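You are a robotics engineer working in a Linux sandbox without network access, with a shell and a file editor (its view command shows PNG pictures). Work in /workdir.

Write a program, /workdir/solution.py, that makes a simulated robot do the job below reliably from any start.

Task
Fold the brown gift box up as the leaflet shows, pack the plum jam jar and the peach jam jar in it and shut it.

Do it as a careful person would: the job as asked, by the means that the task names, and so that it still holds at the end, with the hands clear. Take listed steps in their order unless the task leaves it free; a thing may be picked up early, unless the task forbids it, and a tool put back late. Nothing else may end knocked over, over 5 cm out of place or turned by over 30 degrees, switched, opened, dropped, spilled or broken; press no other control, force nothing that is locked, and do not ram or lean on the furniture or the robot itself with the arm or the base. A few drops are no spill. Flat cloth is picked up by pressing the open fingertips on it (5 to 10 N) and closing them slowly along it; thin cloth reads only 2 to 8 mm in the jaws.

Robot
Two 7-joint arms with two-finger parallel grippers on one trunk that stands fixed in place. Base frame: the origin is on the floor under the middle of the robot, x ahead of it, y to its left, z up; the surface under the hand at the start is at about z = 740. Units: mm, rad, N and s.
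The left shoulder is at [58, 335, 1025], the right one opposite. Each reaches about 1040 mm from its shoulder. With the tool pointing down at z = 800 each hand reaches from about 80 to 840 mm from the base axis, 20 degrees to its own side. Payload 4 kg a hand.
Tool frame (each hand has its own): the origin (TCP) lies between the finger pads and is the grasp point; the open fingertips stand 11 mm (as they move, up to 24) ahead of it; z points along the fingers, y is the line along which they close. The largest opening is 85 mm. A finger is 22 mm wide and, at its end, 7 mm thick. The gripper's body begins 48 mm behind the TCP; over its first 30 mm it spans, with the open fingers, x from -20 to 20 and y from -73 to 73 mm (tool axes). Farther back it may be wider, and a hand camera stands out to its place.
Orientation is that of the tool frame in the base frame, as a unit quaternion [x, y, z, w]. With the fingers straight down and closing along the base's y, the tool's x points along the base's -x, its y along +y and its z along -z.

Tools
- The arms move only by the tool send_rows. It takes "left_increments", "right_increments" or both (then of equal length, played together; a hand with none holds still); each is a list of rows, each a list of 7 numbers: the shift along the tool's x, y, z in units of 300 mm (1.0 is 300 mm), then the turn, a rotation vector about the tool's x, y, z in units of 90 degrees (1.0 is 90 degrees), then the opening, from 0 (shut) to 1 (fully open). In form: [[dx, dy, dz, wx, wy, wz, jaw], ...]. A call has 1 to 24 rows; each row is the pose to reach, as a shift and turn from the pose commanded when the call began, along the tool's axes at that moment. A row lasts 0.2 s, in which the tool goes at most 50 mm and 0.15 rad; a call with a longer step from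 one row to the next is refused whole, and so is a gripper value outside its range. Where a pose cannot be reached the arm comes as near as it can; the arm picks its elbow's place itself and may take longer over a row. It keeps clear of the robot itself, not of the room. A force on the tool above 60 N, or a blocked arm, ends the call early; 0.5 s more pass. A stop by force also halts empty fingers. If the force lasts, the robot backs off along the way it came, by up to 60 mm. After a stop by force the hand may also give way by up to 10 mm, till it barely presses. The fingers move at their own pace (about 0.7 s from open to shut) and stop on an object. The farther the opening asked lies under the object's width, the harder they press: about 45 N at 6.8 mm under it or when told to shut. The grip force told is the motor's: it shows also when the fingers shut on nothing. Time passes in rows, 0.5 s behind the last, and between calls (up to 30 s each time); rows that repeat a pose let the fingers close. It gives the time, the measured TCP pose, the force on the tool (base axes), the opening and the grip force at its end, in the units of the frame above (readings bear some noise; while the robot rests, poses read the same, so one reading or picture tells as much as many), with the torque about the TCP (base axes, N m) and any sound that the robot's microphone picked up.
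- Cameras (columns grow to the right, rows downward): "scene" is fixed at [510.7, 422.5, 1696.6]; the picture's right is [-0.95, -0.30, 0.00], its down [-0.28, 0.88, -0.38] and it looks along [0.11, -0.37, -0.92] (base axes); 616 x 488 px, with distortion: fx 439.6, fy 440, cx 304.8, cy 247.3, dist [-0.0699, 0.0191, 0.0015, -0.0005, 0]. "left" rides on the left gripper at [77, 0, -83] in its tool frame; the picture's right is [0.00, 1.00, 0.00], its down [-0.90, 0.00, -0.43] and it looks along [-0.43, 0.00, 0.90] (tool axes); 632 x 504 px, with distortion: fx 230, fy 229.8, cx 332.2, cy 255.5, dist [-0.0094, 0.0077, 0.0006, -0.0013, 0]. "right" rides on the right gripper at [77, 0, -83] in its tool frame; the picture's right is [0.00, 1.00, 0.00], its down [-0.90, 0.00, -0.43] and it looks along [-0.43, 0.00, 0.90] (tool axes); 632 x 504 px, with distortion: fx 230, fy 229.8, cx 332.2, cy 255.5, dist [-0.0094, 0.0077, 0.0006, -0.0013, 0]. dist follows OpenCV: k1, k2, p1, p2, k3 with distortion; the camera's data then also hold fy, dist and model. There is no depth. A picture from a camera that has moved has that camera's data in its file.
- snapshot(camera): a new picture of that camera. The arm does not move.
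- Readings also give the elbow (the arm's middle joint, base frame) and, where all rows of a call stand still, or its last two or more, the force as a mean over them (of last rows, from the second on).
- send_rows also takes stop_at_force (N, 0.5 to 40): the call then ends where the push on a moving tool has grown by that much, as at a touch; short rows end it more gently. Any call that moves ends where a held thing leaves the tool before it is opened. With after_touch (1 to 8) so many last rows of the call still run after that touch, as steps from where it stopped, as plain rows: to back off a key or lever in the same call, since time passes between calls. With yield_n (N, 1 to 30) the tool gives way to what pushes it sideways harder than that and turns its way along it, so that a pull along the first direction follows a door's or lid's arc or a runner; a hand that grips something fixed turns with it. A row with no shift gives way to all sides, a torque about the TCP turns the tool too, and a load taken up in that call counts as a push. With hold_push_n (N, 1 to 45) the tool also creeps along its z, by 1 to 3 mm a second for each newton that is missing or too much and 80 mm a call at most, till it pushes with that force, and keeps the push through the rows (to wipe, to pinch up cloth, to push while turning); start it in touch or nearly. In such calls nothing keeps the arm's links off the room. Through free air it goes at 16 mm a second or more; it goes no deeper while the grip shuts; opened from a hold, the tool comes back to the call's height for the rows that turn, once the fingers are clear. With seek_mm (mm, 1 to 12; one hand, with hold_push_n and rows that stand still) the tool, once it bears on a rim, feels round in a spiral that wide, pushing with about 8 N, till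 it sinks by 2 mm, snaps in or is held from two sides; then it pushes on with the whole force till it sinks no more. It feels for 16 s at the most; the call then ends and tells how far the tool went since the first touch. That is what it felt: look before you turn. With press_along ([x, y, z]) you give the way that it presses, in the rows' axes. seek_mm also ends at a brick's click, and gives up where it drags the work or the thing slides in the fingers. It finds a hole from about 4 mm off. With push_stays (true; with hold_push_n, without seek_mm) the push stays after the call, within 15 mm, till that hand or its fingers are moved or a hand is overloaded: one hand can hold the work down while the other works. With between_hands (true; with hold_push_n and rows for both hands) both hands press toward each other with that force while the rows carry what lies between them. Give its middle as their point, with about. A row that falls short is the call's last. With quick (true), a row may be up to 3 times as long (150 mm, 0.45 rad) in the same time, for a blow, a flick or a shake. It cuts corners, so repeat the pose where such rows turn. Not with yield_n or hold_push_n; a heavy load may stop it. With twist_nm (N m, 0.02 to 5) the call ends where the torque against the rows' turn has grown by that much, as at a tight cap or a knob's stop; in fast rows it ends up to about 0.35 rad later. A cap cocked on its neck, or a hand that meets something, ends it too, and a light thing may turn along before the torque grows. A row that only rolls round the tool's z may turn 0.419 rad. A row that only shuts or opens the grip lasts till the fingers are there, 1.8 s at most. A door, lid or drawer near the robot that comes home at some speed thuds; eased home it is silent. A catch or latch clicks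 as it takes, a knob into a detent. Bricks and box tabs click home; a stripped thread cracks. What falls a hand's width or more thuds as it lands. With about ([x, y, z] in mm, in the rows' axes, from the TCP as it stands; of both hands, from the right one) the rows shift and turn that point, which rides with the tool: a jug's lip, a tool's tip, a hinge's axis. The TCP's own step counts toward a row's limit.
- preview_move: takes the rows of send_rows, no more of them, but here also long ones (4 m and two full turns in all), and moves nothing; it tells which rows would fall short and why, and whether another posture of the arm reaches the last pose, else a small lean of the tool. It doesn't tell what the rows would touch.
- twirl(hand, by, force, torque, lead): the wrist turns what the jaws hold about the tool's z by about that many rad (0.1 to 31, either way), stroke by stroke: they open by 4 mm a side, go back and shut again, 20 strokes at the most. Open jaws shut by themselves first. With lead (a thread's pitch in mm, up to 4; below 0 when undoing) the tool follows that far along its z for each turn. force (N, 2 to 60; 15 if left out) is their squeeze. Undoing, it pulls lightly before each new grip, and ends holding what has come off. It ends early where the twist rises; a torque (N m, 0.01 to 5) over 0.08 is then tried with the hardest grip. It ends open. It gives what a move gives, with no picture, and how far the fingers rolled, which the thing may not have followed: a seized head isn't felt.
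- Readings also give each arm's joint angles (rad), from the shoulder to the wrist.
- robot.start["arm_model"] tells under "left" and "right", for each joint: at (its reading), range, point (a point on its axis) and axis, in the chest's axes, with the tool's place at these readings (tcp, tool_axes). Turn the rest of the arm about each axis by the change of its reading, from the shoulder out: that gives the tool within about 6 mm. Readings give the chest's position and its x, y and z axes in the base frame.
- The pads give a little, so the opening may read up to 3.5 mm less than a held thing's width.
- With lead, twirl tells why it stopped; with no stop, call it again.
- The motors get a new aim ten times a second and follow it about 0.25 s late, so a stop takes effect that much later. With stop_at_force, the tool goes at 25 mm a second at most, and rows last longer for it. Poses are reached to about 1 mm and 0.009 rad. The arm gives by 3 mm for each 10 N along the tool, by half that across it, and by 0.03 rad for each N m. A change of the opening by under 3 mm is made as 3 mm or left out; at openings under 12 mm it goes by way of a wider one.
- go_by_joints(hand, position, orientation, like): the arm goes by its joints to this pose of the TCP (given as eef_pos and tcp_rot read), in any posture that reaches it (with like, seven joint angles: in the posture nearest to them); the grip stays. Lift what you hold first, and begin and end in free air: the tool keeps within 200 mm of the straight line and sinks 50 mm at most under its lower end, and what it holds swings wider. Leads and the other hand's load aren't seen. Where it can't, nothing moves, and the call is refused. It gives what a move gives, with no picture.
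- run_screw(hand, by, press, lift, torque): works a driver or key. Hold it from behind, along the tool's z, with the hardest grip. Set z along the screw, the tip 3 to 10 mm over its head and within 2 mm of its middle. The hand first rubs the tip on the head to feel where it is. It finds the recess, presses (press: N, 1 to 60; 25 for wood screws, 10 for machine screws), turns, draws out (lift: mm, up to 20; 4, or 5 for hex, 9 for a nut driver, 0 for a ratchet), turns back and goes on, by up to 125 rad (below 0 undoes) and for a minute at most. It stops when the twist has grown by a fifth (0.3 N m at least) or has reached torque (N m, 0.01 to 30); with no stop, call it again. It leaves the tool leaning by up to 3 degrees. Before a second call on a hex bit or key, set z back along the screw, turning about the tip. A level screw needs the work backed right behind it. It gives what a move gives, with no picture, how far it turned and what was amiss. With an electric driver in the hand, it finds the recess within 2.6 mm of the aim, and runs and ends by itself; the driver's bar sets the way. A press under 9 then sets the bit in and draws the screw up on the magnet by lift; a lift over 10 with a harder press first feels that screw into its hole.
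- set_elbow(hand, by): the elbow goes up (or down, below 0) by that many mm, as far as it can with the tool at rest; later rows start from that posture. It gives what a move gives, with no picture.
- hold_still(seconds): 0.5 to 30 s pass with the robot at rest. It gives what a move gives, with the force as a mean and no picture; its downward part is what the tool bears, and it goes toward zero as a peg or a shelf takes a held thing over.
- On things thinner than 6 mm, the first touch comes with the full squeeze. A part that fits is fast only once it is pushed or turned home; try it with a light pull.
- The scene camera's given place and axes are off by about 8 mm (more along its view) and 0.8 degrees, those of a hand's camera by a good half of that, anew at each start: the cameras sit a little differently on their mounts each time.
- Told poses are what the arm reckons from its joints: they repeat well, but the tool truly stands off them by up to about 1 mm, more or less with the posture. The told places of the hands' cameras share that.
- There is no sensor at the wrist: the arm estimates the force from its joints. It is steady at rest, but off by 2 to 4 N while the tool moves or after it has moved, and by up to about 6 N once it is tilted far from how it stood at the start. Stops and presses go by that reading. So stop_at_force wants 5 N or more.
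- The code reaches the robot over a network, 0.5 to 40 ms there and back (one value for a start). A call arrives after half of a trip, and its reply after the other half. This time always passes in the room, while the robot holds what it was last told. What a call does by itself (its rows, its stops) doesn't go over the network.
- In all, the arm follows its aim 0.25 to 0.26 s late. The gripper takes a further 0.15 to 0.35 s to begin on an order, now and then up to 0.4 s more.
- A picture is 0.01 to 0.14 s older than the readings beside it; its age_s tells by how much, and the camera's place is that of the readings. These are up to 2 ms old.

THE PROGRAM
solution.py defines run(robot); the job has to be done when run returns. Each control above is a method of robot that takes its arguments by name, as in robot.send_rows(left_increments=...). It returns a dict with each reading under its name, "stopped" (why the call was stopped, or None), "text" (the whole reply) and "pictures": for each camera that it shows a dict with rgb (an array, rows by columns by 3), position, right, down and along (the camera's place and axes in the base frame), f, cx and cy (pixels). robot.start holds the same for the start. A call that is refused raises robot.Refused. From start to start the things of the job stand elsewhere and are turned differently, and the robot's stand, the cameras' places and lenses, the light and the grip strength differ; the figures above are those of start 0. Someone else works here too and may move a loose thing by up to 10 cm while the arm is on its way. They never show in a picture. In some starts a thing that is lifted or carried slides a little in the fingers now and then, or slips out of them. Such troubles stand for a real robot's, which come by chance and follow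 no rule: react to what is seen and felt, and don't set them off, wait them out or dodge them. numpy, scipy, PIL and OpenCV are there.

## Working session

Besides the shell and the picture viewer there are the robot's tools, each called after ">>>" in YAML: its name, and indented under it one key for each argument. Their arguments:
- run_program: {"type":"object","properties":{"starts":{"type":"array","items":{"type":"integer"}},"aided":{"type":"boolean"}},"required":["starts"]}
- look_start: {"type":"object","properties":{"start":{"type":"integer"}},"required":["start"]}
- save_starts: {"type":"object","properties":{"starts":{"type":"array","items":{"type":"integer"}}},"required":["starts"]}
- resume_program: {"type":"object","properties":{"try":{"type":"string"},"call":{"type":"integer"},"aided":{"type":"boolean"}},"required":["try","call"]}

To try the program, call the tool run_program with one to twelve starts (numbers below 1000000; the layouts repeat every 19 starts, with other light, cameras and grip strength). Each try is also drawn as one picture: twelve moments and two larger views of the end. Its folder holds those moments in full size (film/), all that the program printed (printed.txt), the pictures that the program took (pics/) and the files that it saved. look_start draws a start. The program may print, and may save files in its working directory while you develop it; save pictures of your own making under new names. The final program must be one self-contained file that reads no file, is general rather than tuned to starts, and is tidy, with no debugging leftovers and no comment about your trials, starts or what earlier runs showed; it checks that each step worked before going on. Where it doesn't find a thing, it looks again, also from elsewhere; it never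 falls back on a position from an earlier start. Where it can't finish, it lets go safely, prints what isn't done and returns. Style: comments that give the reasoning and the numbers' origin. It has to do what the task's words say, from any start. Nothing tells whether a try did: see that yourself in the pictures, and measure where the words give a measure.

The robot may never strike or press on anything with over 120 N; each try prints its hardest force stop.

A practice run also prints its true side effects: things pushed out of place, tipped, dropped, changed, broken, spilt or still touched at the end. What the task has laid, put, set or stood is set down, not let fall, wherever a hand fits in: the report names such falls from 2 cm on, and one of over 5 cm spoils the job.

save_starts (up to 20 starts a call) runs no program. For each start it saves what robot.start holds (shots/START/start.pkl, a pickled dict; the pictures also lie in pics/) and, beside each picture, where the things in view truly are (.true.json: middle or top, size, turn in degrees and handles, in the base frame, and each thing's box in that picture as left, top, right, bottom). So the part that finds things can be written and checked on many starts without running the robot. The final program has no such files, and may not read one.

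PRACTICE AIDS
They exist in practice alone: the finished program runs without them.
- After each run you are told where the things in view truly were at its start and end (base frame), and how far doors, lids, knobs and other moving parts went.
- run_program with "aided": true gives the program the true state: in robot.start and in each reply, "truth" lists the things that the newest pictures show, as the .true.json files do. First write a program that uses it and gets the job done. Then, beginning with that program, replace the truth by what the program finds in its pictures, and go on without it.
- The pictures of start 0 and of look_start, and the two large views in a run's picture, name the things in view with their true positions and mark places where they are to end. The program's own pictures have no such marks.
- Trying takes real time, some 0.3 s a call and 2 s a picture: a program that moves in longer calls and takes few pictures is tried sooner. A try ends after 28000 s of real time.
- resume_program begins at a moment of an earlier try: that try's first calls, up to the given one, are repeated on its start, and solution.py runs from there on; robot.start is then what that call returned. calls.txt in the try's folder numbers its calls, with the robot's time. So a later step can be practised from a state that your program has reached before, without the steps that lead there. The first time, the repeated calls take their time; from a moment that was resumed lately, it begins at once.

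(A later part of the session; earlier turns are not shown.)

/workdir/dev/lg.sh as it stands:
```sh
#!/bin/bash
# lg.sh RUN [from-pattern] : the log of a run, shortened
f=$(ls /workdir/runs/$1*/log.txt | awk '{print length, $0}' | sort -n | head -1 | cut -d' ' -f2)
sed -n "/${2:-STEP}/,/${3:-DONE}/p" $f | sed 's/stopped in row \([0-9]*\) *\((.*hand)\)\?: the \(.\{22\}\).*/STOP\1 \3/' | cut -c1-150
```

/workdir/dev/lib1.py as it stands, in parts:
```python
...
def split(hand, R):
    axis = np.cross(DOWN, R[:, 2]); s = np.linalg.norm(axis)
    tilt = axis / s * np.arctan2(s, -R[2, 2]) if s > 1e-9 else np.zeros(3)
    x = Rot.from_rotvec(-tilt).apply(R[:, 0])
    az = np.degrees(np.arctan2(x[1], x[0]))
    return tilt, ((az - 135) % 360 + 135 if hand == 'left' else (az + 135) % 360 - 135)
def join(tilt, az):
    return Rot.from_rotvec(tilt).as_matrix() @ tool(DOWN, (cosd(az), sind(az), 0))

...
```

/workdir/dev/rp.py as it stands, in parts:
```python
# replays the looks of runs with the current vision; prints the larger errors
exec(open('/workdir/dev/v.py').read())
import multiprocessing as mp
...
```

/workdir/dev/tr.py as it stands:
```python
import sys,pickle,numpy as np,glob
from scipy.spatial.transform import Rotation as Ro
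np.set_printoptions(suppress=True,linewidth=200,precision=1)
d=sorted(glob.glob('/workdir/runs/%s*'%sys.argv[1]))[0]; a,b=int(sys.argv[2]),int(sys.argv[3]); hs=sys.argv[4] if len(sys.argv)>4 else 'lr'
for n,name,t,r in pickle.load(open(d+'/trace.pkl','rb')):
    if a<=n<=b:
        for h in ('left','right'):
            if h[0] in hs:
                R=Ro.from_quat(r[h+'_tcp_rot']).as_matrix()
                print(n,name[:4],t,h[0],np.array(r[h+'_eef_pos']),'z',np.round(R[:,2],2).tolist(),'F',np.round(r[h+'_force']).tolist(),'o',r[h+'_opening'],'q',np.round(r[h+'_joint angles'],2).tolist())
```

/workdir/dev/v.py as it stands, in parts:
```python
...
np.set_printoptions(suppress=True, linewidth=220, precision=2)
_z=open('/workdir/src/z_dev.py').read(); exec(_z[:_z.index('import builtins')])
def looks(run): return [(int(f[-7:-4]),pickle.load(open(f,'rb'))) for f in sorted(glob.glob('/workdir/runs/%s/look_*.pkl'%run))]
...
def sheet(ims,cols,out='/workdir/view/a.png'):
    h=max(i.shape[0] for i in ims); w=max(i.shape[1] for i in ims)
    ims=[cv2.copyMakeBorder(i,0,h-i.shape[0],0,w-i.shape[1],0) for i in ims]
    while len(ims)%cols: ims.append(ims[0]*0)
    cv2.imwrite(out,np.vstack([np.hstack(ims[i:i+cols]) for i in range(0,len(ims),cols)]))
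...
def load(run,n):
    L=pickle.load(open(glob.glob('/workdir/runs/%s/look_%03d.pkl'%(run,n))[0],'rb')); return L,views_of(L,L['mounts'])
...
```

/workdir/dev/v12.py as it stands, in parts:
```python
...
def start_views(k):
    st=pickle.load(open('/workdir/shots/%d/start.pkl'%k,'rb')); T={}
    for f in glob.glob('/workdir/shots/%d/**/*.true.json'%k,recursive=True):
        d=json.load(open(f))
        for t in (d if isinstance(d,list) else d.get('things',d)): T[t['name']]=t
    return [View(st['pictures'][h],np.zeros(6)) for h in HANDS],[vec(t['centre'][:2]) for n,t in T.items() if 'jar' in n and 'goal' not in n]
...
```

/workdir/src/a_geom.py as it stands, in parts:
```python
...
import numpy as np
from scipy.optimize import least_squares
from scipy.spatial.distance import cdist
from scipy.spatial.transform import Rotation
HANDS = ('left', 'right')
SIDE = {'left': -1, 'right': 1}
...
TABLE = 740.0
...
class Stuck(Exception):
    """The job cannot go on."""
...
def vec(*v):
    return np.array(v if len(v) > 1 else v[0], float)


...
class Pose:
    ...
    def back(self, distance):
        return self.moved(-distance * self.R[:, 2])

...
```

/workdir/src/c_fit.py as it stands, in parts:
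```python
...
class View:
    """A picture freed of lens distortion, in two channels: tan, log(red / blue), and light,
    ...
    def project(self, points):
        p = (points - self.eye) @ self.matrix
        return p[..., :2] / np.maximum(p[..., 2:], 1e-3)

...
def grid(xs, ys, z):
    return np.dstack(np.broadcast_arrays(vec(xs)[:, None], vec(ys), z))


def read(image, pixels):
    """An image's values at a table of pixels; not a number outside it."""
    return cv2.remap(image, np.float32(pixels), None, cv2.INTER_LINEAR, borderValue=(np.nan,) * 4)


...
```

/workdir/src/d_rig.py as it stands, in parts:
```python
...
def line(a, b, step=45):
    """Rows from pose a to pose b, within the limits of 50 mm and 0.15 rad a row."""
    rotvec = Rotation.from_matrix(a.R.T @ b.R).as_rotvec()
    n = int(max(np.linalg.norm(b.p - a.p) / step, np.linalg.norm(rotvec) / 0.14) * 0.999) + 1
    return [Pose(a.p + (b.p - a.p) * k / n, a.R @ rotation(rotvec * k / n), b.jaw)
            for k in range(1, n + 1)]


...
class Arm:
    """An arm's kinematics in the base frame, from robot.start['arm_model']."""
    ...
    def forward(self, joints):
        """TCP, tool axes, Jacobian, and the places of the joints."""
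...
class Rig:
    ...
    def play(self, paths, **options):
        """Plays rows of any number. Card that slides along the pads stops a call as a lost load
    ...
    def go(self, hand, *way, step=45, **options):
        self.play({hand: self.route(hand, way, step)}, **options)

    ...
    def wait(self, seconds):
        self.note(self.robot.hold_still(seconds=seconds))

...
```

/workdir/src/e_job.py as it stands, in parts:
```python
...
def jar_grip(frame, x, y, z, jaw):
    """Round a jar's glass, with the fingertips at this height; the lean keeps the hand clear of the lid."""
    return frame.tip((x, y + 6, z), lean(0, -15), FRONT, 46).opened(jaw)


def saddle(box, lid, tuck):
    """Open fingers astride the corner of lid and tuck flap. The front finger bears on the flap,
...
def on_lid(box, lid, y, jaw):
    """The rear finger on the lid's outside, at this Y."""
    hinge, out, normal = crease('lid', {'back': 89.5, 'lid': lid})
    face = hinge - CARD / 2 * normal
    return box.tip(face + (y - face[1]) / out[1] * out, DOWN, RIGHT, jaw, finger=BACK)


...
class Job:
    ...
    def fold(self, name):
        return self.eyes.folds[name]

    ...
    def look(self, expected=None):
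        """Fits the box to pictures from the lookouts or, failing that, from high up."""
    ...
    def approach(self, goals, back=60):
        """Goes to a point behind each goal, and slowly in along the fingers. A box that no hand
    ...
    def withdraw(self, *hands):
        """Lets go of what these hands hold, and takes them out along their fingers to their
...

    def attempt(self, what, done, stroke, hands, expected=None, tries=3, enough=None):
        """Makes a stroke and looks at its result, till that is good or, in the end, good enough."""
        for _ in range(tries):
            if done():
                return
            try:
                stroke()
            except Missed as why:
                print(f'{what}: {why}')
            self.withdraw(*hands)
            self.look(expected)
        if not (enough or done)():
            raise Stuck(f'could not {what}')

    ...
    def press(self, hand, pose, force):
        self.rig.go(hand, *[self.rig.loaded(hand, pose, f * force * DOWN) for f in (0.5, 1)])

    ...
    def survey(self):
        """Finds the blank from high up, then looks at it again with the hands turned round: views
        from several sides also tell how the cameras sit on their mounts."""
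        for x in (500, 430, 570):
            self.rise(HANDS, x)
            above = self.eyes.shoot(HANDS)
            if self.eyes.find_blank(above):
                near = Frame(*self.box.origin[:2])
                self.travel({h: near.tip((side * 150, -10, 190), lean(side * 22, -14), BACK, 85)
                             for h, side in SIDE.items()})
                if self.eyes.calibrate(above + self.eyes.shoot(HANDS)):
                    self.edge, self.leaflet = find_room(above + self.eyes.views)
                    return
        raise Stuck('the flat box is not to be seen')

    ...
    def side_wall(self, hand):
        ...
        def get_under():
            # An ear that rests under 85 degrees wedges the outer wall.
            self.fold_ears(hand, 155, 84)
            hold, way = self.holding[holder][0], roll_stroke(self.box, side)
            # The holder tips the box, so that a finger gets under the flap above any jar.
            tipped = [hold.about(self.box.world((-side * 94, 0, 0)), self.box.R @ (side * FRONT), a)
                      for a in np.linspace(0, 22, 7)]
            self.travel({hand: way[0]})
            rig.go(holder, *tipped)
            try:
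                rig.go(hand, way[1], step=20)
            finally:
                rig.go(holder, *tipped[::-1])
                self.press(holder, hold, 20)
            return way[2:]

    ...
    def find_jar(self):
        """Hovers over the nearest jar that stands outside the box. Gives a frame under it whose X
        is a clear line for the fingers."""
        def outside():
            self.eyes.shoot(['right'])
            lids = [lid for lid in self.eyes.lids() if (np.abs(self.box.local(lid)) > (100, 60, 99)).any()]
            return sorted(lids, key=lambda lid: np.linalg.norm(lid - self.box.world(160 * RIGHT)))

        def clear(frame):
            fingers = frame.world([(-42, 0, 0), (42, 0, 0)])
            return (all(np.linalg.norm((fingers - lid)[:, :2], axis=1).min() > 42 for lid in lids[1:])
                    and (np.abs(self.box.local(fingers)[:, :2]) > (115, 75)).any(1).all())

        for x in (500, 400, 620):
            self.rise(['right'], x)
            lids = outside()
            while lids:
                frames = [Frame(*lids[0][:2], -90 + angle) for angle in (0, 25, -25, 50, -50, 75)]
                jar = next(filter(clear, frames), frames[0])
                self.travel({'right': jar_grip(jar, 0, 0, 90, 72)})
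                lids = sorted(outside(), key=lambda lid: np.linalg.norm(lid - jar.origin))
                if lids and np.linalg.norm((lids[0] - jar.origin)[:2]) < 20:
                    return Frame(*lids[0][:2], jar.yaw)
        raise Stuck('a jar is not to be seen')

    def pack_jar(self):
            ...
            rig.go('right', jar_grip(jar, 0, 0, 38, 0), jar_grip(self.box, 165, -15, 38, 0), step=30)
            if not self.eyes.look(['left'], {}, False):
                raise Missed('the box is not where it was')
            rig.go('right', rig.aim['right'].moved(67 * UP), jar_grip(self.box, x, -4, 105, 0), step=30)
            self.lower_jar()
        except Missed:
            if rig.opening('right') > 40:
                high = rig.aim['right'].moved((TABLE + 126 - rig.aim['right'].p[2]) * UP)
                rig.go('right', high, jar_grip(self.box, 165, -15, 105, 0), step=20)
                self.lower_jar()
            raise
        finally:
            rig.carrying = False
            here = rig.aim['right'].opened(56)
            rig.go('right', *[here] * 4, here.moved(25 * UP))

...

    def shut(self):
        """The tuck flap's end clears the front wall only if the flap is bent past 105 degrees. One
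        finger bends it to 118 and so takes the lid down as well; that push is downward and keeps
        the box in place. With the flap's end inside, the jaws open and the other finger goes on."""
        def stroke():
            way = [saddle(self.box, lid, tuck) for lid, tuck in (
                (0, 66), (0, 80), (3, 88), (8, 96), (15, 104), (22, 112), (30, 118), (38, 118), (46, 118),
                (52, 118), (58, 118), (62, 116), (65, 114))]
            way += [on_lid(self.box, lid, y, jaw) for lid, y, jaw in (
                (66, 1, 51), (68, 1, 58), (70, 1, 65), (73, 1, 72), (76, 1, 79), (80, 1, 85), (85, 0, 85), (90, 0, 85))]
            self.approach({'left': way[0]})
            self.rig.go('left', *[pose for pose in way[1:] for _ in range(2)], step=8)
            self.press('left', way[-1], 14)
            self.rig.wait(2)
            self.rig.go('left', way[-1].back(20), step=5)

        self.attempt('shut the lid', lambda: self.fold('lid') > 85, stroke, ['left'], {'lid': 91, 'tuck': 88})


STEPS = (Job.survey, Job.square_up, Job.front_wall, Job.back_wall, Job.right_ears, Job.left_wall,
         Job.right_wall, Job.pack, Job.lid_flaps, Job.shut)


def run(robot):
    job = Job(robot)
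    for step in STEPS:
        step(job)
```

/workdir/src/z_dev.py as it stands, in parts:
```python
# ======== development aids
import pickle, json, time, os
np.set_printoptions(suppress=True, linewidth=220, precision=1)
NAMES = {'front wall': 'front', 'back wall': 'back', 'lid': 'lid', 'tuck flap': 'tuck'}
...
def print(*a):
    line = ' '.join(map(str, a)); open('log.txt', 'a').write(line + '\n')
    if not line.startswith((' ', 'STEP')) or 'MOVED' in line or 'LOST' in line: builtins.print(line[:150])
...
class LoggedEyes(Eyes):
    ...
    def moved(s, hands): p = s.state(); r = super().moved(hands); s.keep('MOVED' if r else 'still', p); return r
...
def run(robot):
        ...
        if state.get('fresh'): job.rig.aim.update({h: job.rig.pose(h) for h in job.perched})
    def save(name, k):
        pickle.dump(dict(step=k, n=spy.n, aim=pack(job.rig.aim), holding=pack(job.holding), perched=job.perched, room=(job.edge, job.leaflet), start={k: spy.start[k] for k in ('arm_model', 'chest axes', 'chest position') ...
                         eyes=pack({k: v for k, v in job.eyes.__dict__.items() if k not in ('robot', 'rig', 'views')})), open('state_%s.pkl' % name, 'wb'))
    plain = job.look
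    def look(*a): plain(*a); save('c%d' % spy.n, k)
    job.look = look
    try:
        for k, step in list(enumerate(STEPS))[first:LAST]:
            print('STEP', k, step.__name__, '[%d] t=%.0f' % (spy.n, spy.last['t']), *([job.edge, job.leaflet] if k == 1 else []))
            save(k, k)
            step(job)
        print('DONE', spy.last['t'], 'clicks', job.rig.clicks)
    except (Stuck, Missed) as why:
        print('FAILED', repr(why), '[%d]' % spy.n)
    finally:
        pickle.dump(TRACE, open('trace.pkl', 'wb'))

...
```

```bash
cd /workdir && ls runs/051_start49 runs/051_start49/pics runs/051_start49/film; python3 dev/tr.py 051_start49 0 3; python3 - <<'E'
import pickle,glob,numpy as np
np.set_printoptions(suppress=True,linewidth=200,precision=2)
for d in sorted(glob.glob('shots/*/start.pkl'),key=lambda f:int(f.split('/')[1])):
    s=pickle.load(open(d,'rb'))
    print(d.split('/')[1],np.round(s['left_eef_pos']),np.round(s['left_tcp_rot'],1),np.round(s['left_elbow']),round(s['left_joint angles'][6],1),'|',np.round(s['right_eef_pos']),np.round(s['right_tcp_rot'],1),np.round(s['right_elbow']),round(s['right_joint angles'][6],1))
E
```

```text
runs/051_start49:
calls.txt
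film
film.png
log.txt
pics
printed.txt
solution.py
state_0.pkl
trace.pkl

runs/051_start49/film:
00_0s.png
01_0s.png
02_0s.png
03_8s.png
04_8s.png
05_8s.png
06_8s.png
07_8s.png
08_8s.png
09_8s.png
10_8s.png
11_8s.png

runs/051_start49/pics:
000_left.json
000_left.png
000_right.json
000_right.png
000_scene.json
000_scene.png
1 go_b 2.0 l [534.8 327.  977.7] z [-0.0, 0.0, -1.0] F [0.0, 0.0, 0.0] o 85.1 q [-0.64, 0.75, -1.22, 1.47, 0.71, 1.41, 2.54]
1 go_b 2.0 r [ 442.2 -610.8 1031.2] z [0.0, -0.0, -1.0] F [0.0, 0.0, -0.0] o 85.1 q [-0.62, 0.41, 0.03, 1.39, -0.01, 1.34, -2.5]
2 go_b 3.8 l [534.8 327.  977.7] z [-0.0, 0.0, -1.0] F [0.0, -0.0, 0.0] o 85.1 q [-0.64, 0.75, -1.22, 1.47, 0.71, 1.41, 2.54]
2 go_b 3.8 r [ 442.2 -610.8 1031.2] z [0.0, -0.0, -1.0] F [0.0, 0.0, -0.0] o 85.1 q [-0.9, 0.44, -0.42, 1.38, 0.18, 1.36, -2.66]
3 send 8.1 l [499.7 436.2 998.8] z [-0.0, -0.57, -0.82] F [-1.0, 0.0, -2.0] o 85.1 q [-1.08, 0.81, -1.02, 1.35, 0.07, 1.42, 1.75]
3 send 8.1 r [ 444.  -603.5 1035.8] z [-0.04, 0.3, -0.95] F [-0.0, 1.0, 1.0] o 85.1 q [-1.19, 0.75, -0.98, 1.12, 0.33, 1.68, -0.57]
0 [ 494.  225. 1059.] [0. 1. 0. 0.] [ 260.  435. 1380.] 2.4 | [ 504. -203. 1012.] [0. 1. 0. 0.] [ 266. -399. 1385.] 2.5
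1 [520. 158. 992.] [0. 1. 0. 0.] [ 269.  325. 1390.] 2.6 | [ 502. -307. 1016.] [0. 1. 0. 0.] [ 234. -463. 1384.] 2.6
2 [533. 299. 989.] [0. 1. 0. 0.] [ 280.  476. 1352.] 2.5 | [ 509. -191.  975.] [0. 1. 0. 0.] [ 277. -380. 1382.] 2.5
3 [ 478.  260. 1017.] [-0.  1.  0.  0.] [ 225.  433. 1398.] 2.6 | [ 508. -193.  987.] [ 0.  1.  0. -0.] [ 279. -392. 1379.] 2.5
4 [539. 321. 975.] [0. 1. 0. 0.] [ 288.  504. 1333.] 2.5 | [ 509. -190. 1032.] [0. 1. 0. 0.] [ 265. -382. 1389.] 2.5
5 [ 435.  149. 1054.] [0. 1. 0. 0.] [ 198.  347. 1422.] 2.5 | [ 499. -213. 1031.] [ 0.  1.  0. -0.] [ 252. -399. 1393.] 2.5
6 [546. 309. 976.] [-0.  1.  0.  0.] [ 312.  519. 1304.] 2.4 | [ 422. -182. 1080.] [0. 1. 0. 0.] [ 167. -361. 1431.] 2.6
7 [ 465.  282. 1066.] [0. 1. 0. 0.] [ 199.  448. 1404.] 2.6 | [ 511. -184. 1040.] [-0.  1. -0. -0.] [ 264. -374. 1390.] 2.5
8 [ 446.  113. 1041.] [ 0.  1. -0.  0.] [ 213.  315. 1416.] 2.4 | [ 483. -381. 1037.] [0. 1. 0. 0.] [ 218. -219. 1399.] -2.6
9 [ 502.  206. 1049.] [-0.  1. -0. -0.] [ 249.  386. 1397.] 2.5 | [ 511. -185.  978.] [0. 1. 0. 0.] [ 280. -378. 1380.] 2.5
10 [486. 243. 986.] [0. 1. 0. 0.] [ 237.  406. 1399.] 2.6 | [ 533. -106.  993.] [-0.  1.  0.  0.] [ 292. -296. 1374.] 2.5
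11 [ 451.  303. 1071.] [ 0.  1.  0. -0.] [ 149.  369. 1434.] 3.0 | [ 528. -126.  999.] [-0.  1.  0.  0.] [ 297. -331. 1372.] 2.4
12 [ 455.   69. 1082.] [-0.  1.  0.  0.] [ 217.  274. 1411.] 2.5 | [ 508. -368. 1034.] [ 0.  1. -0.  0.] [ 223. -247. 1404.] -2.7
13 [ 503.  204. 1003.] [0. 1. 0. 0.] [ 251.  372. 1398.] 2.6 | [ 495. -225.  981.] [0. 1. 0. 0.] [ 270. -429. 1376.] 2.4
14 [ 474.  267. 1018.] [-0.  1. -0.  0.] [ 207.  411. 1411.] 2.7 | [ 520. -156. 1000.] [0. 1. 0. 0.] [ 277. -341. 1385.] 2.5
15 [ 446.  113. 1048.] [0. 1. 0. 0.] [ 212.  316. 1417.] 2.4 | [ 457. -295. 1077.] [0. 1. 0. 0.] [ 210. -491. 1384.] 2.5
16 [ 485.  243. 1077.] [0. 1. 0. 0.] [ 189.  343. 1425.] 2.8 | [ 497. -220. 1020.] [0. 1. 0. 0.] [ 263. -424. 1381.] 2.4
17 [489. 238. 999.] [-0.  1.  0.  0.] [ 240.  406. 1398.] 2.6 | [ 519. -162.  978.] [0. 1. 0. 0.] [ 292. -362. 1374.] 2.4
18 [ 521.  157. 1030.] [ 0.  1. -0.  0.] [ 276.  349. 1385.] 2.5 | [ 478. -260. 1015.] [ 0.  1. -0.  0.] [ 219. -420. 1404.] 2.6
19 [ 467.  278. 1038.] [0. 1. 0. 0.] [ 205.  444. 1403.] 2.6 | [ 488. -239. 1023.] [0. 1. 0. 0.] [ 246. -432. 1388.] 2.5
20 [525. 142. 987.] [0. 1. 0. 0.] [ 289.  334. 1378.] 2.5 | [ 455. -298. 1044.] [0. 1. 0. 0.] [ 227. -515. 1364.] 2.4
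21 [561. 327. 982.] [0. 1. 0. 0.] [ 272.  233. 1375.] -2.8 | [ 546. -240.  975.] [ 0.  1.  0. -0.] [ 301. -422. 1357.] 2.5
22 [ 478.  258. 1031.] [0. 1. 0. 0.] [ 226.  437. 1396.] 2.5 | [ 441. -129. 1062.] [0. 1. 0. 0.] [ 205. -331. 1420.] 2.5
23 [ 447.  309. 1069.] [ 0.  1. -0.  0.] [ 227.  534. 1353.] 2.4 | [ 445. -115. 1054.] [0. 1. 0. 0.] [ 216. -325. 1416.] 2.4
24 [ 493.  230. 1014.] [-0.  1. -0.  0.] [ 225.  372. 1410.] 2.7 | [ 482. -250. 1012.] [-0.  1.  0.  0.] [ 226. -416. 1402.] 2.6
25 [503. 207. 985.] [0. 1. 0. 0.] [ 272.  402. 1381.] 2.5 | [ 430. -162. 1080.] [0. 1. 0. 0.] [ 184. -354. 1426.] 2.5
26 [ 464.  282. 1076.] [-0.  1.  0.  0.] [ 182.  417. 1418.] 2.7 | [ 518. -161. 1017.] [-0.  1.  0.  0.] [ 275. -352. 1386.] 2.5
27 [ 538.   77. 1016.] [0. 1. 0. 0.] [ 301.  280. 1366.] 2.5 | [ 515. -357. 1022.] [0. 1. 0. 0.] [ 231. -241. 1399.] -2.7
28 [ 432.  155. 1052.] [0. 1. 0. 0.] [ 185.  338. 1427.] 2.5 | [ 503. -205. 1026.] [0. 1. 0. 0.] [ 257. -394. 1391.] 2.5
29 [ 513.  360. 1014.] [0. 1. 0. 0.] [ 262.  549. 1322.] 2.5 | [ 444. -121. 1053.] [0. 1. 0. 0.] [ 211. -326. 1417.] 2.4
30 [509. 281. 992.] [0. 1. 0. 0.] [ 253.  448. 1379.] 2.6 | [ 511. -186. 1001.] [0. 1. 0. 0.] [ 276. -382. 1383.] 2.5
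31 [534. 102. 993.] [0. 1. 0. 0.] [ 296.  296. 1371.] 2.5 | [ 531. -334.  990.] [0. 1. 0. 0.] [ 265. -493. 1354.] 2.6
32 [ 417.  194. 1072.] [0. 1. 0. 0.] [ 185.  403. 1420.] 2.4 | [ 503. -207. 1053.] [0. 1. 0. 0.] [ 254. -397. 1392.] 2.5
33 [ 521.  245. 1012.] [0. 1. 0. 0.] [ 258.  404. 1389.] 2.6 | [ 522. -150. 1034.] [-0.  1.  0.  0.] [ 277. -343. 1385.] 2.5
34 [518. 165. 980.] [ 0.  1. -0. -0.] [ 286.  358. 1379.] 2.5 | [ 479. -258. 1008.] [0. 1. 0. 0.] [ 249. -465. 1376.] 2.4
35 [ 478.  259. 1046.] [0. 1. 0. 0.] [ 217.  429. 1403.] 2.6 | [ 438. -138. 1050.] [ 0.  1.  0. -0.] [ 202. -335. 1421.] 2.5
36 [ 472.  267. 1024.] [ 0.  1.  0. -0.] [ 193.  380. 1421.] 2.8 | [ 522. -150. 1018.] [ 0.  1.  0. -0.] [ 278. -339. 1385.] 2.5
37 [ 443.  126. 1041.] [0. 1. 0. 0.] [ 205.  319. 1420.] 2.5 | [ 518. -353.  987.] [0. 1. 0. 0.] [ 243. -235. 1392.] -2.7
```

>>> look_start:
  start: 11

```text
t: 0.0
left_eef_pos: [450.9, 303.4, 1071.2]
left_tcp_rot: [0.0, 1.0, 0.0, -0.001]
left_force: [0.0, 0.0, 0.0]
left_ft_torque: [0.0, 0.0, 0.0]
left_opening: 85.1
left_grip_force: 0.1
left_joint angles: [-0.349, 0.239, -0.532, 1.539, 0.122, 1.398, 2.95]
left_elbow: [149.1, 368.9, 1433.8]
right_eef_pos: [528.3, -126.1, 999.3]
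right_tcp_rot: [-0.001, 1.0, 0.001, 0.0]
right_force: [0.0, 0.0, 0.0]
right_ft_torque: [0.0, 0.0, 0.0]
right_opening: 85.1
right_grip_force: 0.0
right_joint angles: [0.026, 0.609, -0.689, 1.304, 0.379, 1.36, 2.44]
right_elbow: [297.1, -330.8, 1372.0]
chest position: [0.1, 0.2, 1024.7]
chest axes: [[1.0, -0.0002, 0.0], [0.0002, 1.0, 0.0], [0.0, 0.0, 1.0]]
pictures: runs/052_start11/pics/000_scene.png, runs/052_start11/pics/000_right.png, runs/052_start11/pics/000_left.png
```

View /workdir/runs/051_start49/film/11_8s.png

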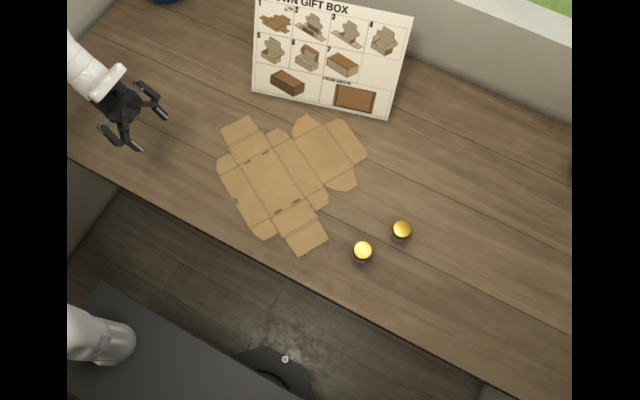

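View /workdir/runs/052_start11/pics/000_scene.png

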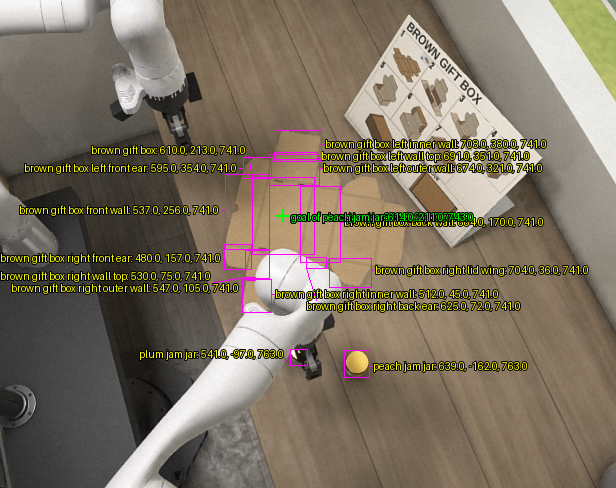

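```bash
cd /workdir && cat runs/051_start49/pics/000_scene.json; echo; python3 - <<'E'
import cv2,numpy as np,json,glob
ims=[cv2.imread('runs/051_start49/pics/000_%s.png'%c) for c in ('scene','right','left')]
ims=[cv2.resize(i,(632,504)) for i in ims]
cv2.imwrite('view/a.png',np.hstack(ims))
for k in range(38):
    f=glob.glob('shots/%d/pics/*scene.json'%k)[0]; print(k,np.round(json.load(open(f))['position']).astype(int),end='; ')
E
cat runs/051_start49/printed.txt; python3 dev/tr.py 051_start49 1 1
```

```text
{"position": [233.4, -122.7, 1843.5], "right": [0.4612, -0.8873, 0.0], "down": [-0.8219, -0.4272, -0.3768], "along": [0.3343, 0.1738, -0.9263], "f": 526.1, "cx": 304.8, "cy": 247.3, "fy": 526.5, "dist": [-0.0699, 0.0191, 0.0015, -0.0005, 0], "model": "radial", "age_s": 0.073}
0 [ 511  422 1697]; 1 [ 454  -86 1779]; 2 [ 299  -23 1784]; 3 [ 479   11 1802]; 4 [ 329   61 1769]; 5 [ 453   48 1774]; 6 [ 357  -43 1685]; 7 [ 356   -9 1703]; 8 [ 266 -178 2098]; 9 [ 400  -25 1739]; 10 [ 128   34 1749]; 11 [ 458 -350 2031]; 12 [ 386 -174 1785]; 13 [ 260 -122 1730]; 14 [ 326  109 1745]; 15 [ 444 -285 1725]; 16 [ 236  -28 2072]; 17 [ 305  -92 1735]; 18 [ 460  -71 1801]; 19 [ 311  -87 1710]; 20 [ 501 -299 1744]; 21 [ 194   18 1754]; 22 [ 514  -92 1792]; 23 [ 323  -63 1711]; 24 [ 239  602 1455]; 25 [ 325  -76 1668]; 26 [ 493  173 1749]; 27 [ 419  -32 1766]; 28 [ 420   -5 1744]; 29 [ 271  299 1761]; 30 [ 506   49 1772]; 31 [ 297 -127 1749]; 32 [ 423   35 1793]; 33 [ 411  -23 1760]; 34 [ 449 -216 1736]; 35 [ 372   40 1748]; 36 [ 340  -30 1757]; 37 [ 473 -127 1788]; FAILED Missed('stopped in row 19 (right hand): the arm was blocked; the commanded pose is now the measured one') [3]
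1 go_b 2.0 l [534.8 327.  977.7] z [-0.0, 0.0, -1.0] F [0.0, 0.0, 0.0] o 85.1 q [-0.64, 0.75, -1.22, 1.47, 0.71, 1.41, 2.54]
1 go_b 2.0 r [ 442.2 -610.8 1031.2] z [0.0, -0.0, -1.0] F [0.0, 0.0, -0.0] o 85.1 q [-0.62, 0.41, 0.03, 1.39, -0.01, 1.34, -2.5]
```

View /workdir/view/a.png

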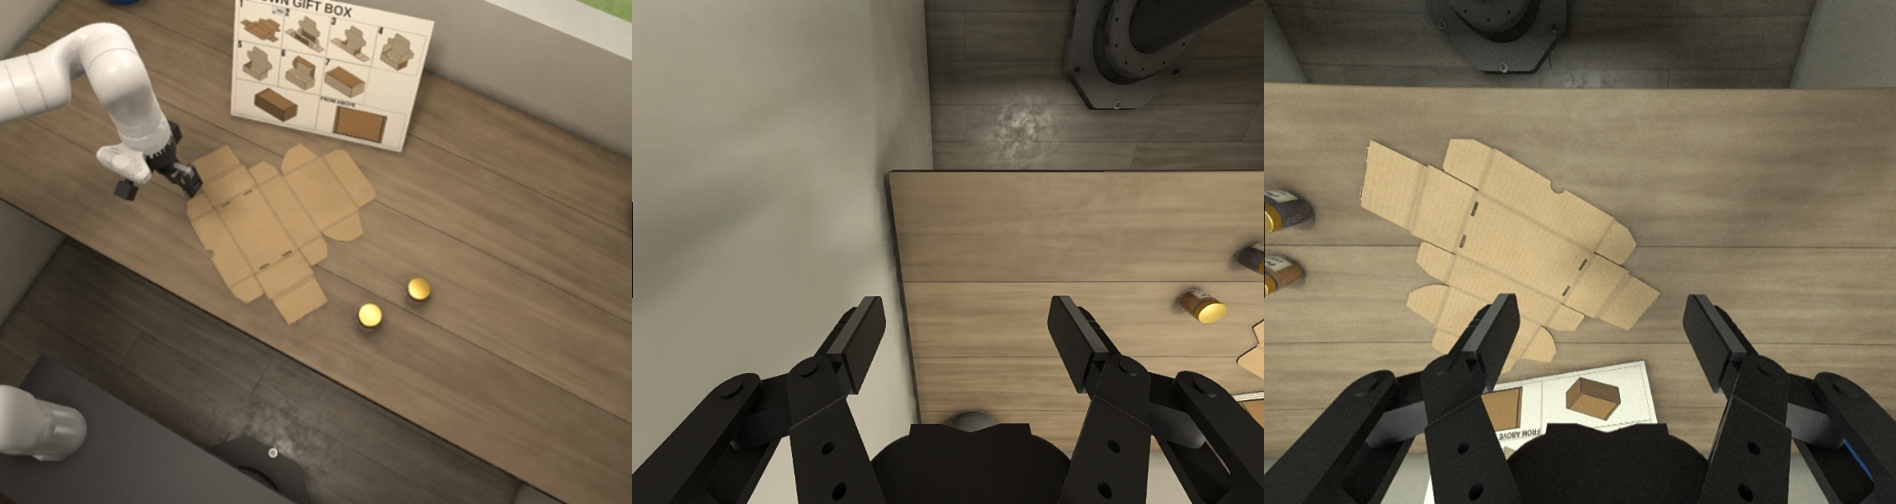

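```bash
cd /workdir && cat > /tmp/w.py <<'E'
exec(open('/workdir/dev/v.py').read())
xs,ys=np.arange(1100,0,-6),np.arange(1200,-1200,-6)
ims=[]
for k in range(19):
    acc=np.zeros((len(xs),len(ys),3),np.float32); best=np.zeros((len(xs),len(ys)))
    for kk in (k,k+19):
        s=pickle.load(open('shots/%d/start.pkl'%kk,'rb'))
        for c,p in s['pictures'].items():
            if c=='scene': continue
            v=View(p,np.zeros(6)); G=grid(xs,ys,TABLE); im=read(v.rgb,v.project(G)); ok=np.isfinite(im[...,0])&((G-v.eye)@v.R[:,2]>0)
            b=np.nan_to_num(im.mean(2))*ok; m=b>best; acc[m]=im[m]; best[m]=b[m]
    im=np.clip(acc[...,::-1],0,255).astype(np.uint8).copy()
    for y in (-750,0,750): cv2.line(im,((1200-y)//6,0),((1200-y)//6,15),(0,0,255),1)
    cv2.putText(im,str(k),(5,20),0,0.6,(0,255,0),2); ims.append(im)
sheet(ims,4)
# elbows
for run in sorted(glob.glob('runs/05[01]*/trace.pkl')):
    T=pickle.load(open(run,'rb')); out=[]
    st=pickle.load(open(run.replace('trace','state_0'),'rb'))['start']
    for h in HANDS:
        arm=Arm(st,h); P=np.array([arm.forward(vec(r[h+'_joint angles']))[3] for n,_,t,r in T]); Y=-SIDE[h]*P[...,1]
        out.append((h,np.round(Y.max(0)).tolist(),[T[i][0] for i in Y.argmax(0)][3:]))
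    print(run[5:16],out)
E
python3 /tmp/w.py
```

```text
050_start0/ [('left', [330.0, 335.0, 537.0, 741.0, 689.0, 664.0, 536.0], [58, 18, 26, 18]), ('right', [330.0, 335.0, 425.0, 506.0, 509.0, 514.0, 418.0], [2, 2, 4, 4])]
050_start4/ [('left', [330.0, 335.0, 539.0, 746.0, 727.0, 725.0, 600.0], [260, 155, 155, 155]), ('right', [330.0, 336.0, 420.0, 496.0, 507.0, 516.0, 419.0], [1, 1, 1, 1])]
051_start38 [('left', [330.0, 335.0, 537.0, 741.0, 729.0, 725.0, 600.0], [47, 122, 122, 122]), ('right', [330.0, 335.0, 422.0, 500.0, 508.0, 515.0, 419.0], [3, 3, 3, 3])]
051_start40 [('left', [330.0, 335.0, 536.0, 740.0, 731.0, 727.0, 602.0], [127, 127, 127, 127]), ('right', [330.0, 335.0, 410.0, 475.0, 499.0, 513.0, 417.0], [3, 3, 3, 3])]
051_start43 [('left', [330.0, 335.0, 536.0, 738.0, 733.0, 731.0, 606.0], [19, 122, 122, 122]), ('right', [330.0, 335.0, 418.0, 491.0, 504.0, 515.0, 419.0], [2, 1, 184, 184])]
051_start46 [('left', [330.0, 335.0, 538.0, 743.0, 731.0, 726.0, 601.0], [127, 127, 127, 127]), ('right', [330.0, 335.0, 422.0, 501.0, 495.0, 515.0, 418.0], [1, 4, 186, 5])]
051_start49 [('left', [330.0, 334.0, 470.0, 600.0, 608.0, 614.0, 517.0], [3, 3, 3, 3]), ('right', [330.0, 334.0, 468.0, 597.0, 662.0, 697.0, 647.0], [3, 3, 3, 3])]
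051_start50 [('left', [330.0, 335.0, 537.0, 742.0, 729.0, 727.0, 602.0], [42, 122, 122, 122]), ('right', [330.0, 336.0, 407.0, 470.0, 494.0, 515.0, 418.0], [1, 5, 182, 182])]
```

View /workdir/view/a.png

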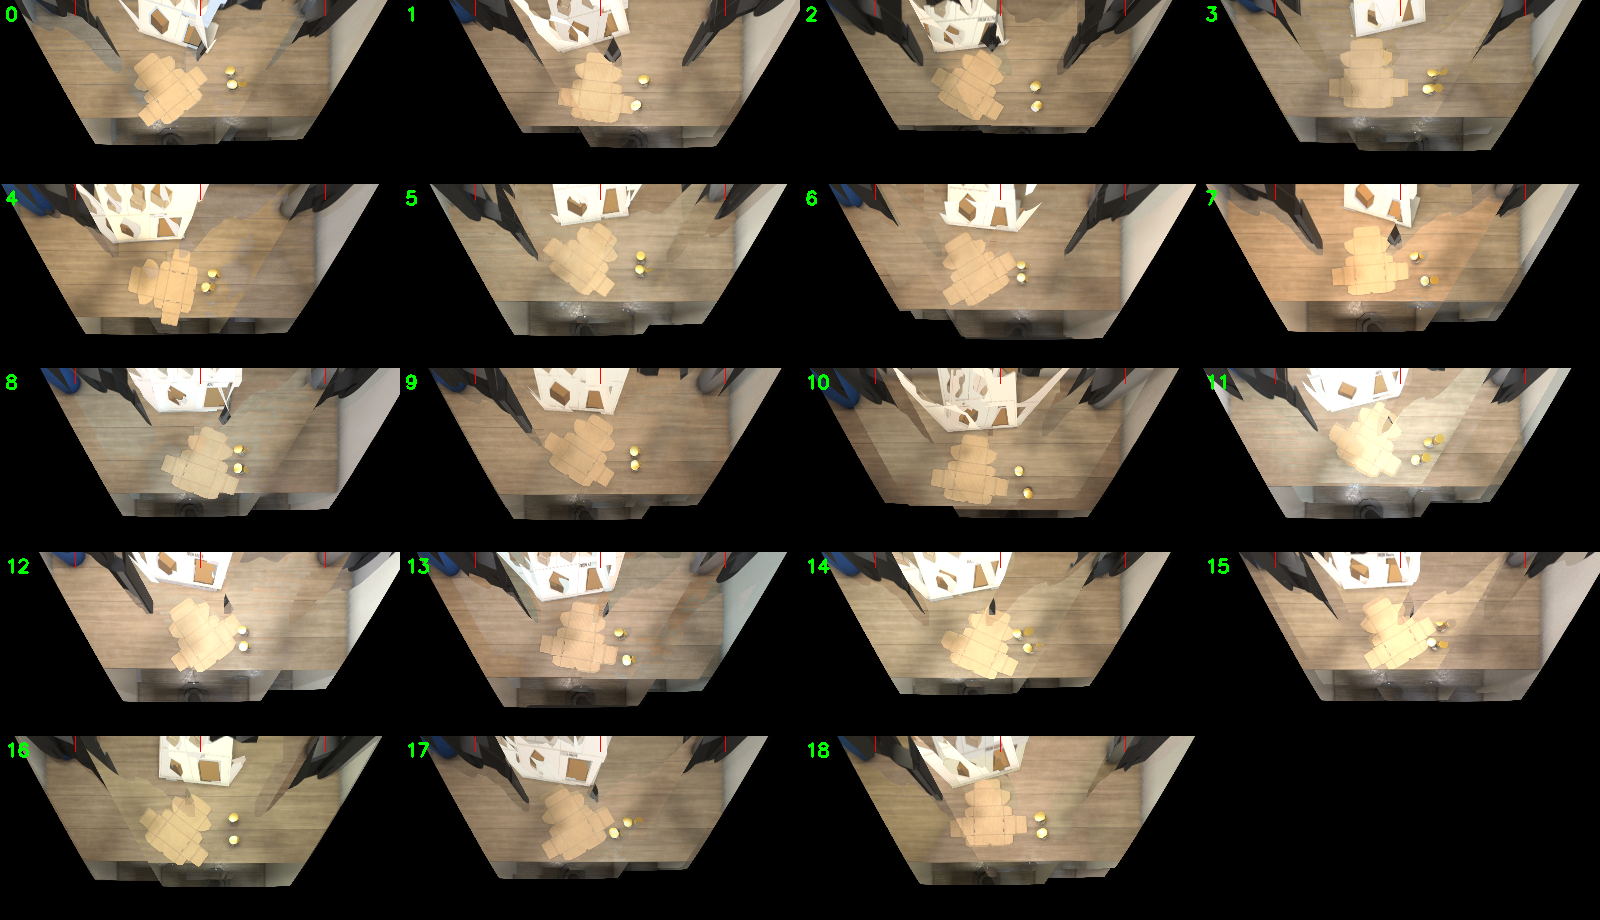

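```bash
cd /workdir && cp -r src /tmp/src_051 && python3 - <<'E'
import re
p='src/e_job.py'; s=open(p).read()
def rep(a,b,cnt=1):
    global s
    assert s.count(a)==cnt,(a,s.count(a))
    s=s.replace(a,b)

rep('''        """Finds the blank from high up, then looks at it again with the hands turned round: views
        from several sides also tell how the cameras sit on their mounts."""
        for x in (500, 430, 570):
''','''        """Finds the blank from high up, then looks at it again with the hands turned round: views
        from several sides also tell how the cameras sit on their mounts."""
        # A hand may stand beside a wall, so it comes in before it turns and swings its elbow.
        self.rig.play({h: line(a, a.moved((0, np.clip(a.p[1], -300, 400) - a.p[1], 0)))
                       for h, a in self.rig.aim.items()})
        for x in (500, 430, 570):
''')

rep('''            lids = outside()
            while lids:
                frames =''','''            lids = outside()
            for _ in range(3):
                if not lids:
                    break
                frames =''')

rep('''                rig.go('right', high, jar_grip(self.box, 165, -15, 105, 0), step=20)
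''','''                rig.go('right', high, jar_grip(jar, 0, 0, 105, 0), step=20)
''')

i=s.index("    def shut(self):")
s=s[:i]+'''    def shut(self):
        """The tuck flap's end clears the front wall only if the flap is bent past 105 degrees. One
        finger bends it to 118 and so takes the lid down as well; that push is downward and keeps
        the box in place. With the flap's end inside, the jaws open and the other finger goes on."""
        def stroke():
            now, way = max(self.fold('lid'), 0), []
            if now < 62:
                way = [saddle(self.box, max(lid, now), tuck) for lid, tuck in (
                    (0, min(66, self.fold('tuck') - 10)), (0, 80), (3, 88), (8, 96), (15, 104),
                    (22, 112), (30, 118), (38, 118), (46, 118), (52, 118), (58, 118), (62, 116),
                    (65, 114))]
            way += [on_lid(self.box, lid, y, jaw) for lid, y, jaw in (
                (66, 1, 51), (68, 1, 58), (70, 1, 65), (73, 1, 72), (76, 1, 79), (80, 1, 85),
                (85, 0, 85), (90, 0, 85))]
            self.approach({'left': way[0] if now < 62 else way[0].back(8)})
            self.rig.go('left', *[pose for pose in way[1:] for _ in range(2)], step=8)
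            self.press('left', way[-1], 14)
            self.rig.wait(2)
            self.rig.go('left', way[-1].back(20), step=5)

        # Under a lid that lies level, a flap that stayed outside lies nearly level too.
        flaps = {'tuck': 88, ('wing', -1): 88, ('wing', 1): 88}
        self.attempt('shut the lid', lambda: self.fold('lid') > 85, stroke, ['left'],
                     {'lid': 91, **flaps})
        if min(map(self.fold, flaps)) < 60:
            raise Stuck('a flap of the lid has stayed outside')


STEPS = {
    'find the blank': Job.survey,
    'square it up': Job.square_up,
    'fold up the front wall': Job.front_wall,
    'fold up the back wall': Job.back_wall,
    'fold in the right ears': Job.right_ears,
    'lock the left wall': Job.left_wall,
    'lock the right wall': Job.right_wall,
    'pack the jars': Job.pack,
    "fold the lid's flaps": Job.lid_flaps,
    'shut the lid': Job.shut}


def run(robot):
    """A step that breaks off begins anew from what the pictures show then, four times in all."""
    job, to_do = Job(robot), list(STEPS)
    for _ in range(5):
        try:
            while to_do:
                STEPS[to_do[0]](job)
                del to_do[0]
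            print('The jars are packed and the box is shut.')
            return
        except (Missed, Stuck) as why:
            print(f'{to_do[0]}: {why}')
            job.stand_back()
    print('Not done: ' + ', '.join(to_do))
'''

rep('''    def attempt(self, what''','''    def stand_back(self):
        """Lets go of everything and, once the box is known, looks at all its loose folds anew."""
        try:
            self.withdraw(*HANDS)
            if self.edge is not None:
                self.look(dict(self.eyes.folds))
        except (Missed, Stuck) as why:
            print(f'stand back: {why}')

    def attempt(self, what''')
open(p,'w').write(s)

p='src/z_dev.py'; s=open(p).read()
i=s.index("    try:\n        for k, step"); j=s.index("    finally:")
s=s[:i]+'''    k = first
    def wrap(n, step):
        def f(job):
            nonlocal k; k = n
            print('STEP', k, step.__name__, '[%d] t=%.0f' % (spy.n, spy.last['t']), *([job.edge, job.leaflet] if k == 1 else []))
            save(k, k); step(job)
        return f
    steps = {name: wrap(n, step) for n, (name, step) in list(enumerate(STEPS.items()))[first:LAST]}
    STEPS.clear(); STEPS.update(steps); globals()['Job'] = lambda robot: job
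    try:
        plain_run(spy)
        print('END', spy.last['t'], 'clicks', job.rig.clicks, '[%d]' % spy.n)
'''+s[j:]
s=s.replace("def run(robot):","plain_run = run\ndef run(robot):").replace("import pickle, json, time, os","import pickle, json, time, os\nfrom scipy.optimize import least_squares")
open(p,'w').write(s)
p='src/a_geom.py'; s=open(p).read(); s=s.replace("from scipy.optimize import least_squares\n",""); open(p,'w').write(s)
E
sed -i 's/:-DONE/:-END/' dev/lg.sh
awk 'length>100{print FILENAME": "FNR": "length}' src/[a-e]_*.py | wc -l; awk 'length>100{print FILENAME":"FNR": "$0}' src/[a-e]_*.py
```

```text
44
src/a_geom.py:76:     """How far the fingertips stand ahead of the TCP. They swing on 57 mm links: 11 open, 24 shut."""
src/b_box.py:31:                 ('top', ('outer', s), (156.3, 0), [(155, -51), (164.3, -51), (164.3, 51), (155, 51)]),
src/c_fit.py:36:         tan, light = read(self.blurred, pixels[..., :2])[(np.abs(spots - (570, 100, TABLE)) < (150, 450, 1)).all(-1)].T
src/c_fit.py:109:             rays = (placed(places, panel, OUTLINE.points + offset * OUTLINE.outward) - view.eye) @ Rs
src/c_fit.py:144:         self.size = facing / np.maximum(np.exp(-cdist(self.pixels, self.pixels, 'sqeuclidean') / 12) @ facing, 1)
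src/c_fit.py:158:         return np.tanh(2 * self.response(self.view.blurred, pixels - 1.5 * self.rim * self.across, 2.5))
src/c_fit.py:163:         response = self.response(self.view.channels, self.pixels + offsets[..., None] * self.across, 1)
src/c_fit.py:251:     stiffness = np.r_[20, 20, 10, list(leeway.values()), [5, 5, 7, 0.45, 0.45, 0.45] * len(mounts)] ** -2.0
src/c_fit.py:260:             weight = np.concatenate([m[1] for m in matches]) / 1.5 ** 2 / (1 + (4 * miss / reach) ** 2)
src/d_rig.py:185:         self.aim[hand] = (self.pose(hand) if self.now['stopped'] else pose).opened(self.aim[hand].jaw)
src/d_see.py:15:                     for tan, light in (from_above(view, xs, ys, TABLE + JAR_HEIGHT - depth) for depth in (0, 12))]
src/d_see.py:18:         inner, outer = [np.roll(image, np.rint(vec(cosd(angle), sind(angle)) * radius / 2).astype(int), (0, 1))
src/d_see.py:23:         near = np.linalg.norm(spots - spots.reshape(-1, 3)[score.argmax()], axis=2) < 1.5 * JAR_RADIUS
src/d_see.py:52:         self.views = [View(self.robot.snapshot(camera=h)['pictures'][h], self.mounts[h]) for h in hands]
src/d_see.py:63:         self.box = refine(views, self.box, self.folds, {}, (14, 8, 4, 3, 3), list(self.mounts.values()))[0]
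src/e_job.py:9:     """Shut fingers (22 by 13 mm at the tip) that lie against a face at `at` and push along `push`."""
src/e_job.py:137:     shuts, which turns the inner wall down. It rises at the end, as the tabs ride over the bottom."""
src/e_job.py:144:     """Round a jar's glass, with the fingertips at this height; the lean keeps the hand clear of the lid."""
src/e_job.py:216:         self.rig.play({h: line(self.rig.aim[h], goal, 15) for h, goal in goals.items()}, stop_at_force=18)
src/e_job.py:330:             spots = {h: Frame(*Frame(*state).world((shift + SIDE[h] * 125) * RIGHT)[:2]) for h in HANDS}
src/e_job.py:341:                        + self.rig.route(h, [poses[h] for poses in way[1:]], 15, way[0][h]) for h in HANDS})
src/e_job.py:359:         self.attempt('fold up the front wall', lambda: self.fold('front') > 70, stroke, HANDS, {'front': 80})
src/e_job.py:375:             return pinch(self.box, hinge + 17 * out + 28 * along, -cosd(27) * out - sind(27) * along,
src/e_job.py:382:             self.take('left', 'the back ear', lambda: closing(grip(wall, angle), 22), (1.5, 6), back=45)
src/e_job.py:387:             self.rig.go('left', *[grip(a, np.interp(a, [90, 135, 154], [0, -15, -36])) for a in steps(154, 88, 6)])
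src/e_job.py:409:                          lambda: self.sweep(hand, ear_stroke(self.box, side, wall, self.fold(ear), top), 15 * side * RIGHT),
src/e_job.py:410:                          [hand], {wall: self.fold(wall), ear: 0.57 * top}, 2, lambda: self.fold(ear) > least - 14)
src/e_job.py:417:             return pinch(self.box, hinge + 40 * out - 42 * RIGHT, sind(30) * RIGHT - cosd(30) * out, RIGHT)
src/e_job.py:421:             return self.box.tip((90 + jaw / 7, y, z), lean(0, -20), FRONT, max(jaw, CARD)).opened(jaw)
src/e_job.py:428:             self.take('right', 'the back ear', lambda: [back_ear(self.fold('back'), jaw) for jaw in (44, 28, 14, 0)], (1.5, 6))
src/e_job.py:443:         self.attempt('stand the back wall up', lambda: self.fold('back') > 85, stand_back_wall, ['right'],
src/e_job.py:505:         self.attempt(f'press the {hand} tabs home', clicked, press_home, [hand], rolled, 2, standing)
src/e_job.py:514:         self.take('left', 'the left wall', lambda: closing(pinch(self.box, (-89.8, 0, 38), lean(0, -14), FRONT, 9.7), 30), (6, 14), 20)
src/e_job.py:525:         return [x for x, y, _ in map(self.box.local, self.eyes.lids()) if abs(x) < 75 and abs(y) < 40]
src/e_job.py:528:         self.attempt('pack the jars', lambda: len(self.packed()) == 2, self.pack_jar, ['right'], tries=7)
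src/e_job.py:535:             lids = [lid for lid in self.eyes.lids() if (np.abs(self.box.local(lid)) > (100, 60, 99)).any()]
src/e_job.py:540:             return (all(np.linalg.norm((fingers - lid)[:, :2], axis=1).min() > 42 for lid in lids[1:])
src/e_job.py:572:             rig.go('right', jar_grip(jar, 0, 0, 38, 0), jar_grip(self.box, 165, -15, 38, 0), step=30)
src/e_job.py:575:             rig.go('right', rig.aim['right'].moved(67 * UP), jar_grip(self.box, x, -4, 105, 0), step=30)
src/e_job.py:589:         """Goes down till the jar stands, which is with the TCP 45 to 48 mm up unless it has slid."""
src/e_job.py:601:             return pinch(self.box, hinge + 68 * out + 68 * RIGHT, -cosd(60) * out - sind(60) * RIGHT, out)
src/e_job.py:605:             return pinch(self.box, hinge + 37 * out - 46 * RIGHT, sind(80) * RIGHT - cosd(80) * out, -out)
src/e_job.py:610:                      lambda: self.sweep('left', tuck_stroke(self.box, self.fold('tuck')), 15 * UP, 110), ['left'], {'tuck': 83})
src/e_job.py:624:                      lambda: self.sweep(hand, wing_stroke(self.box, side, self.fold(wing)), 15 * side * RIGHT), [hand], {wing: 87},
```

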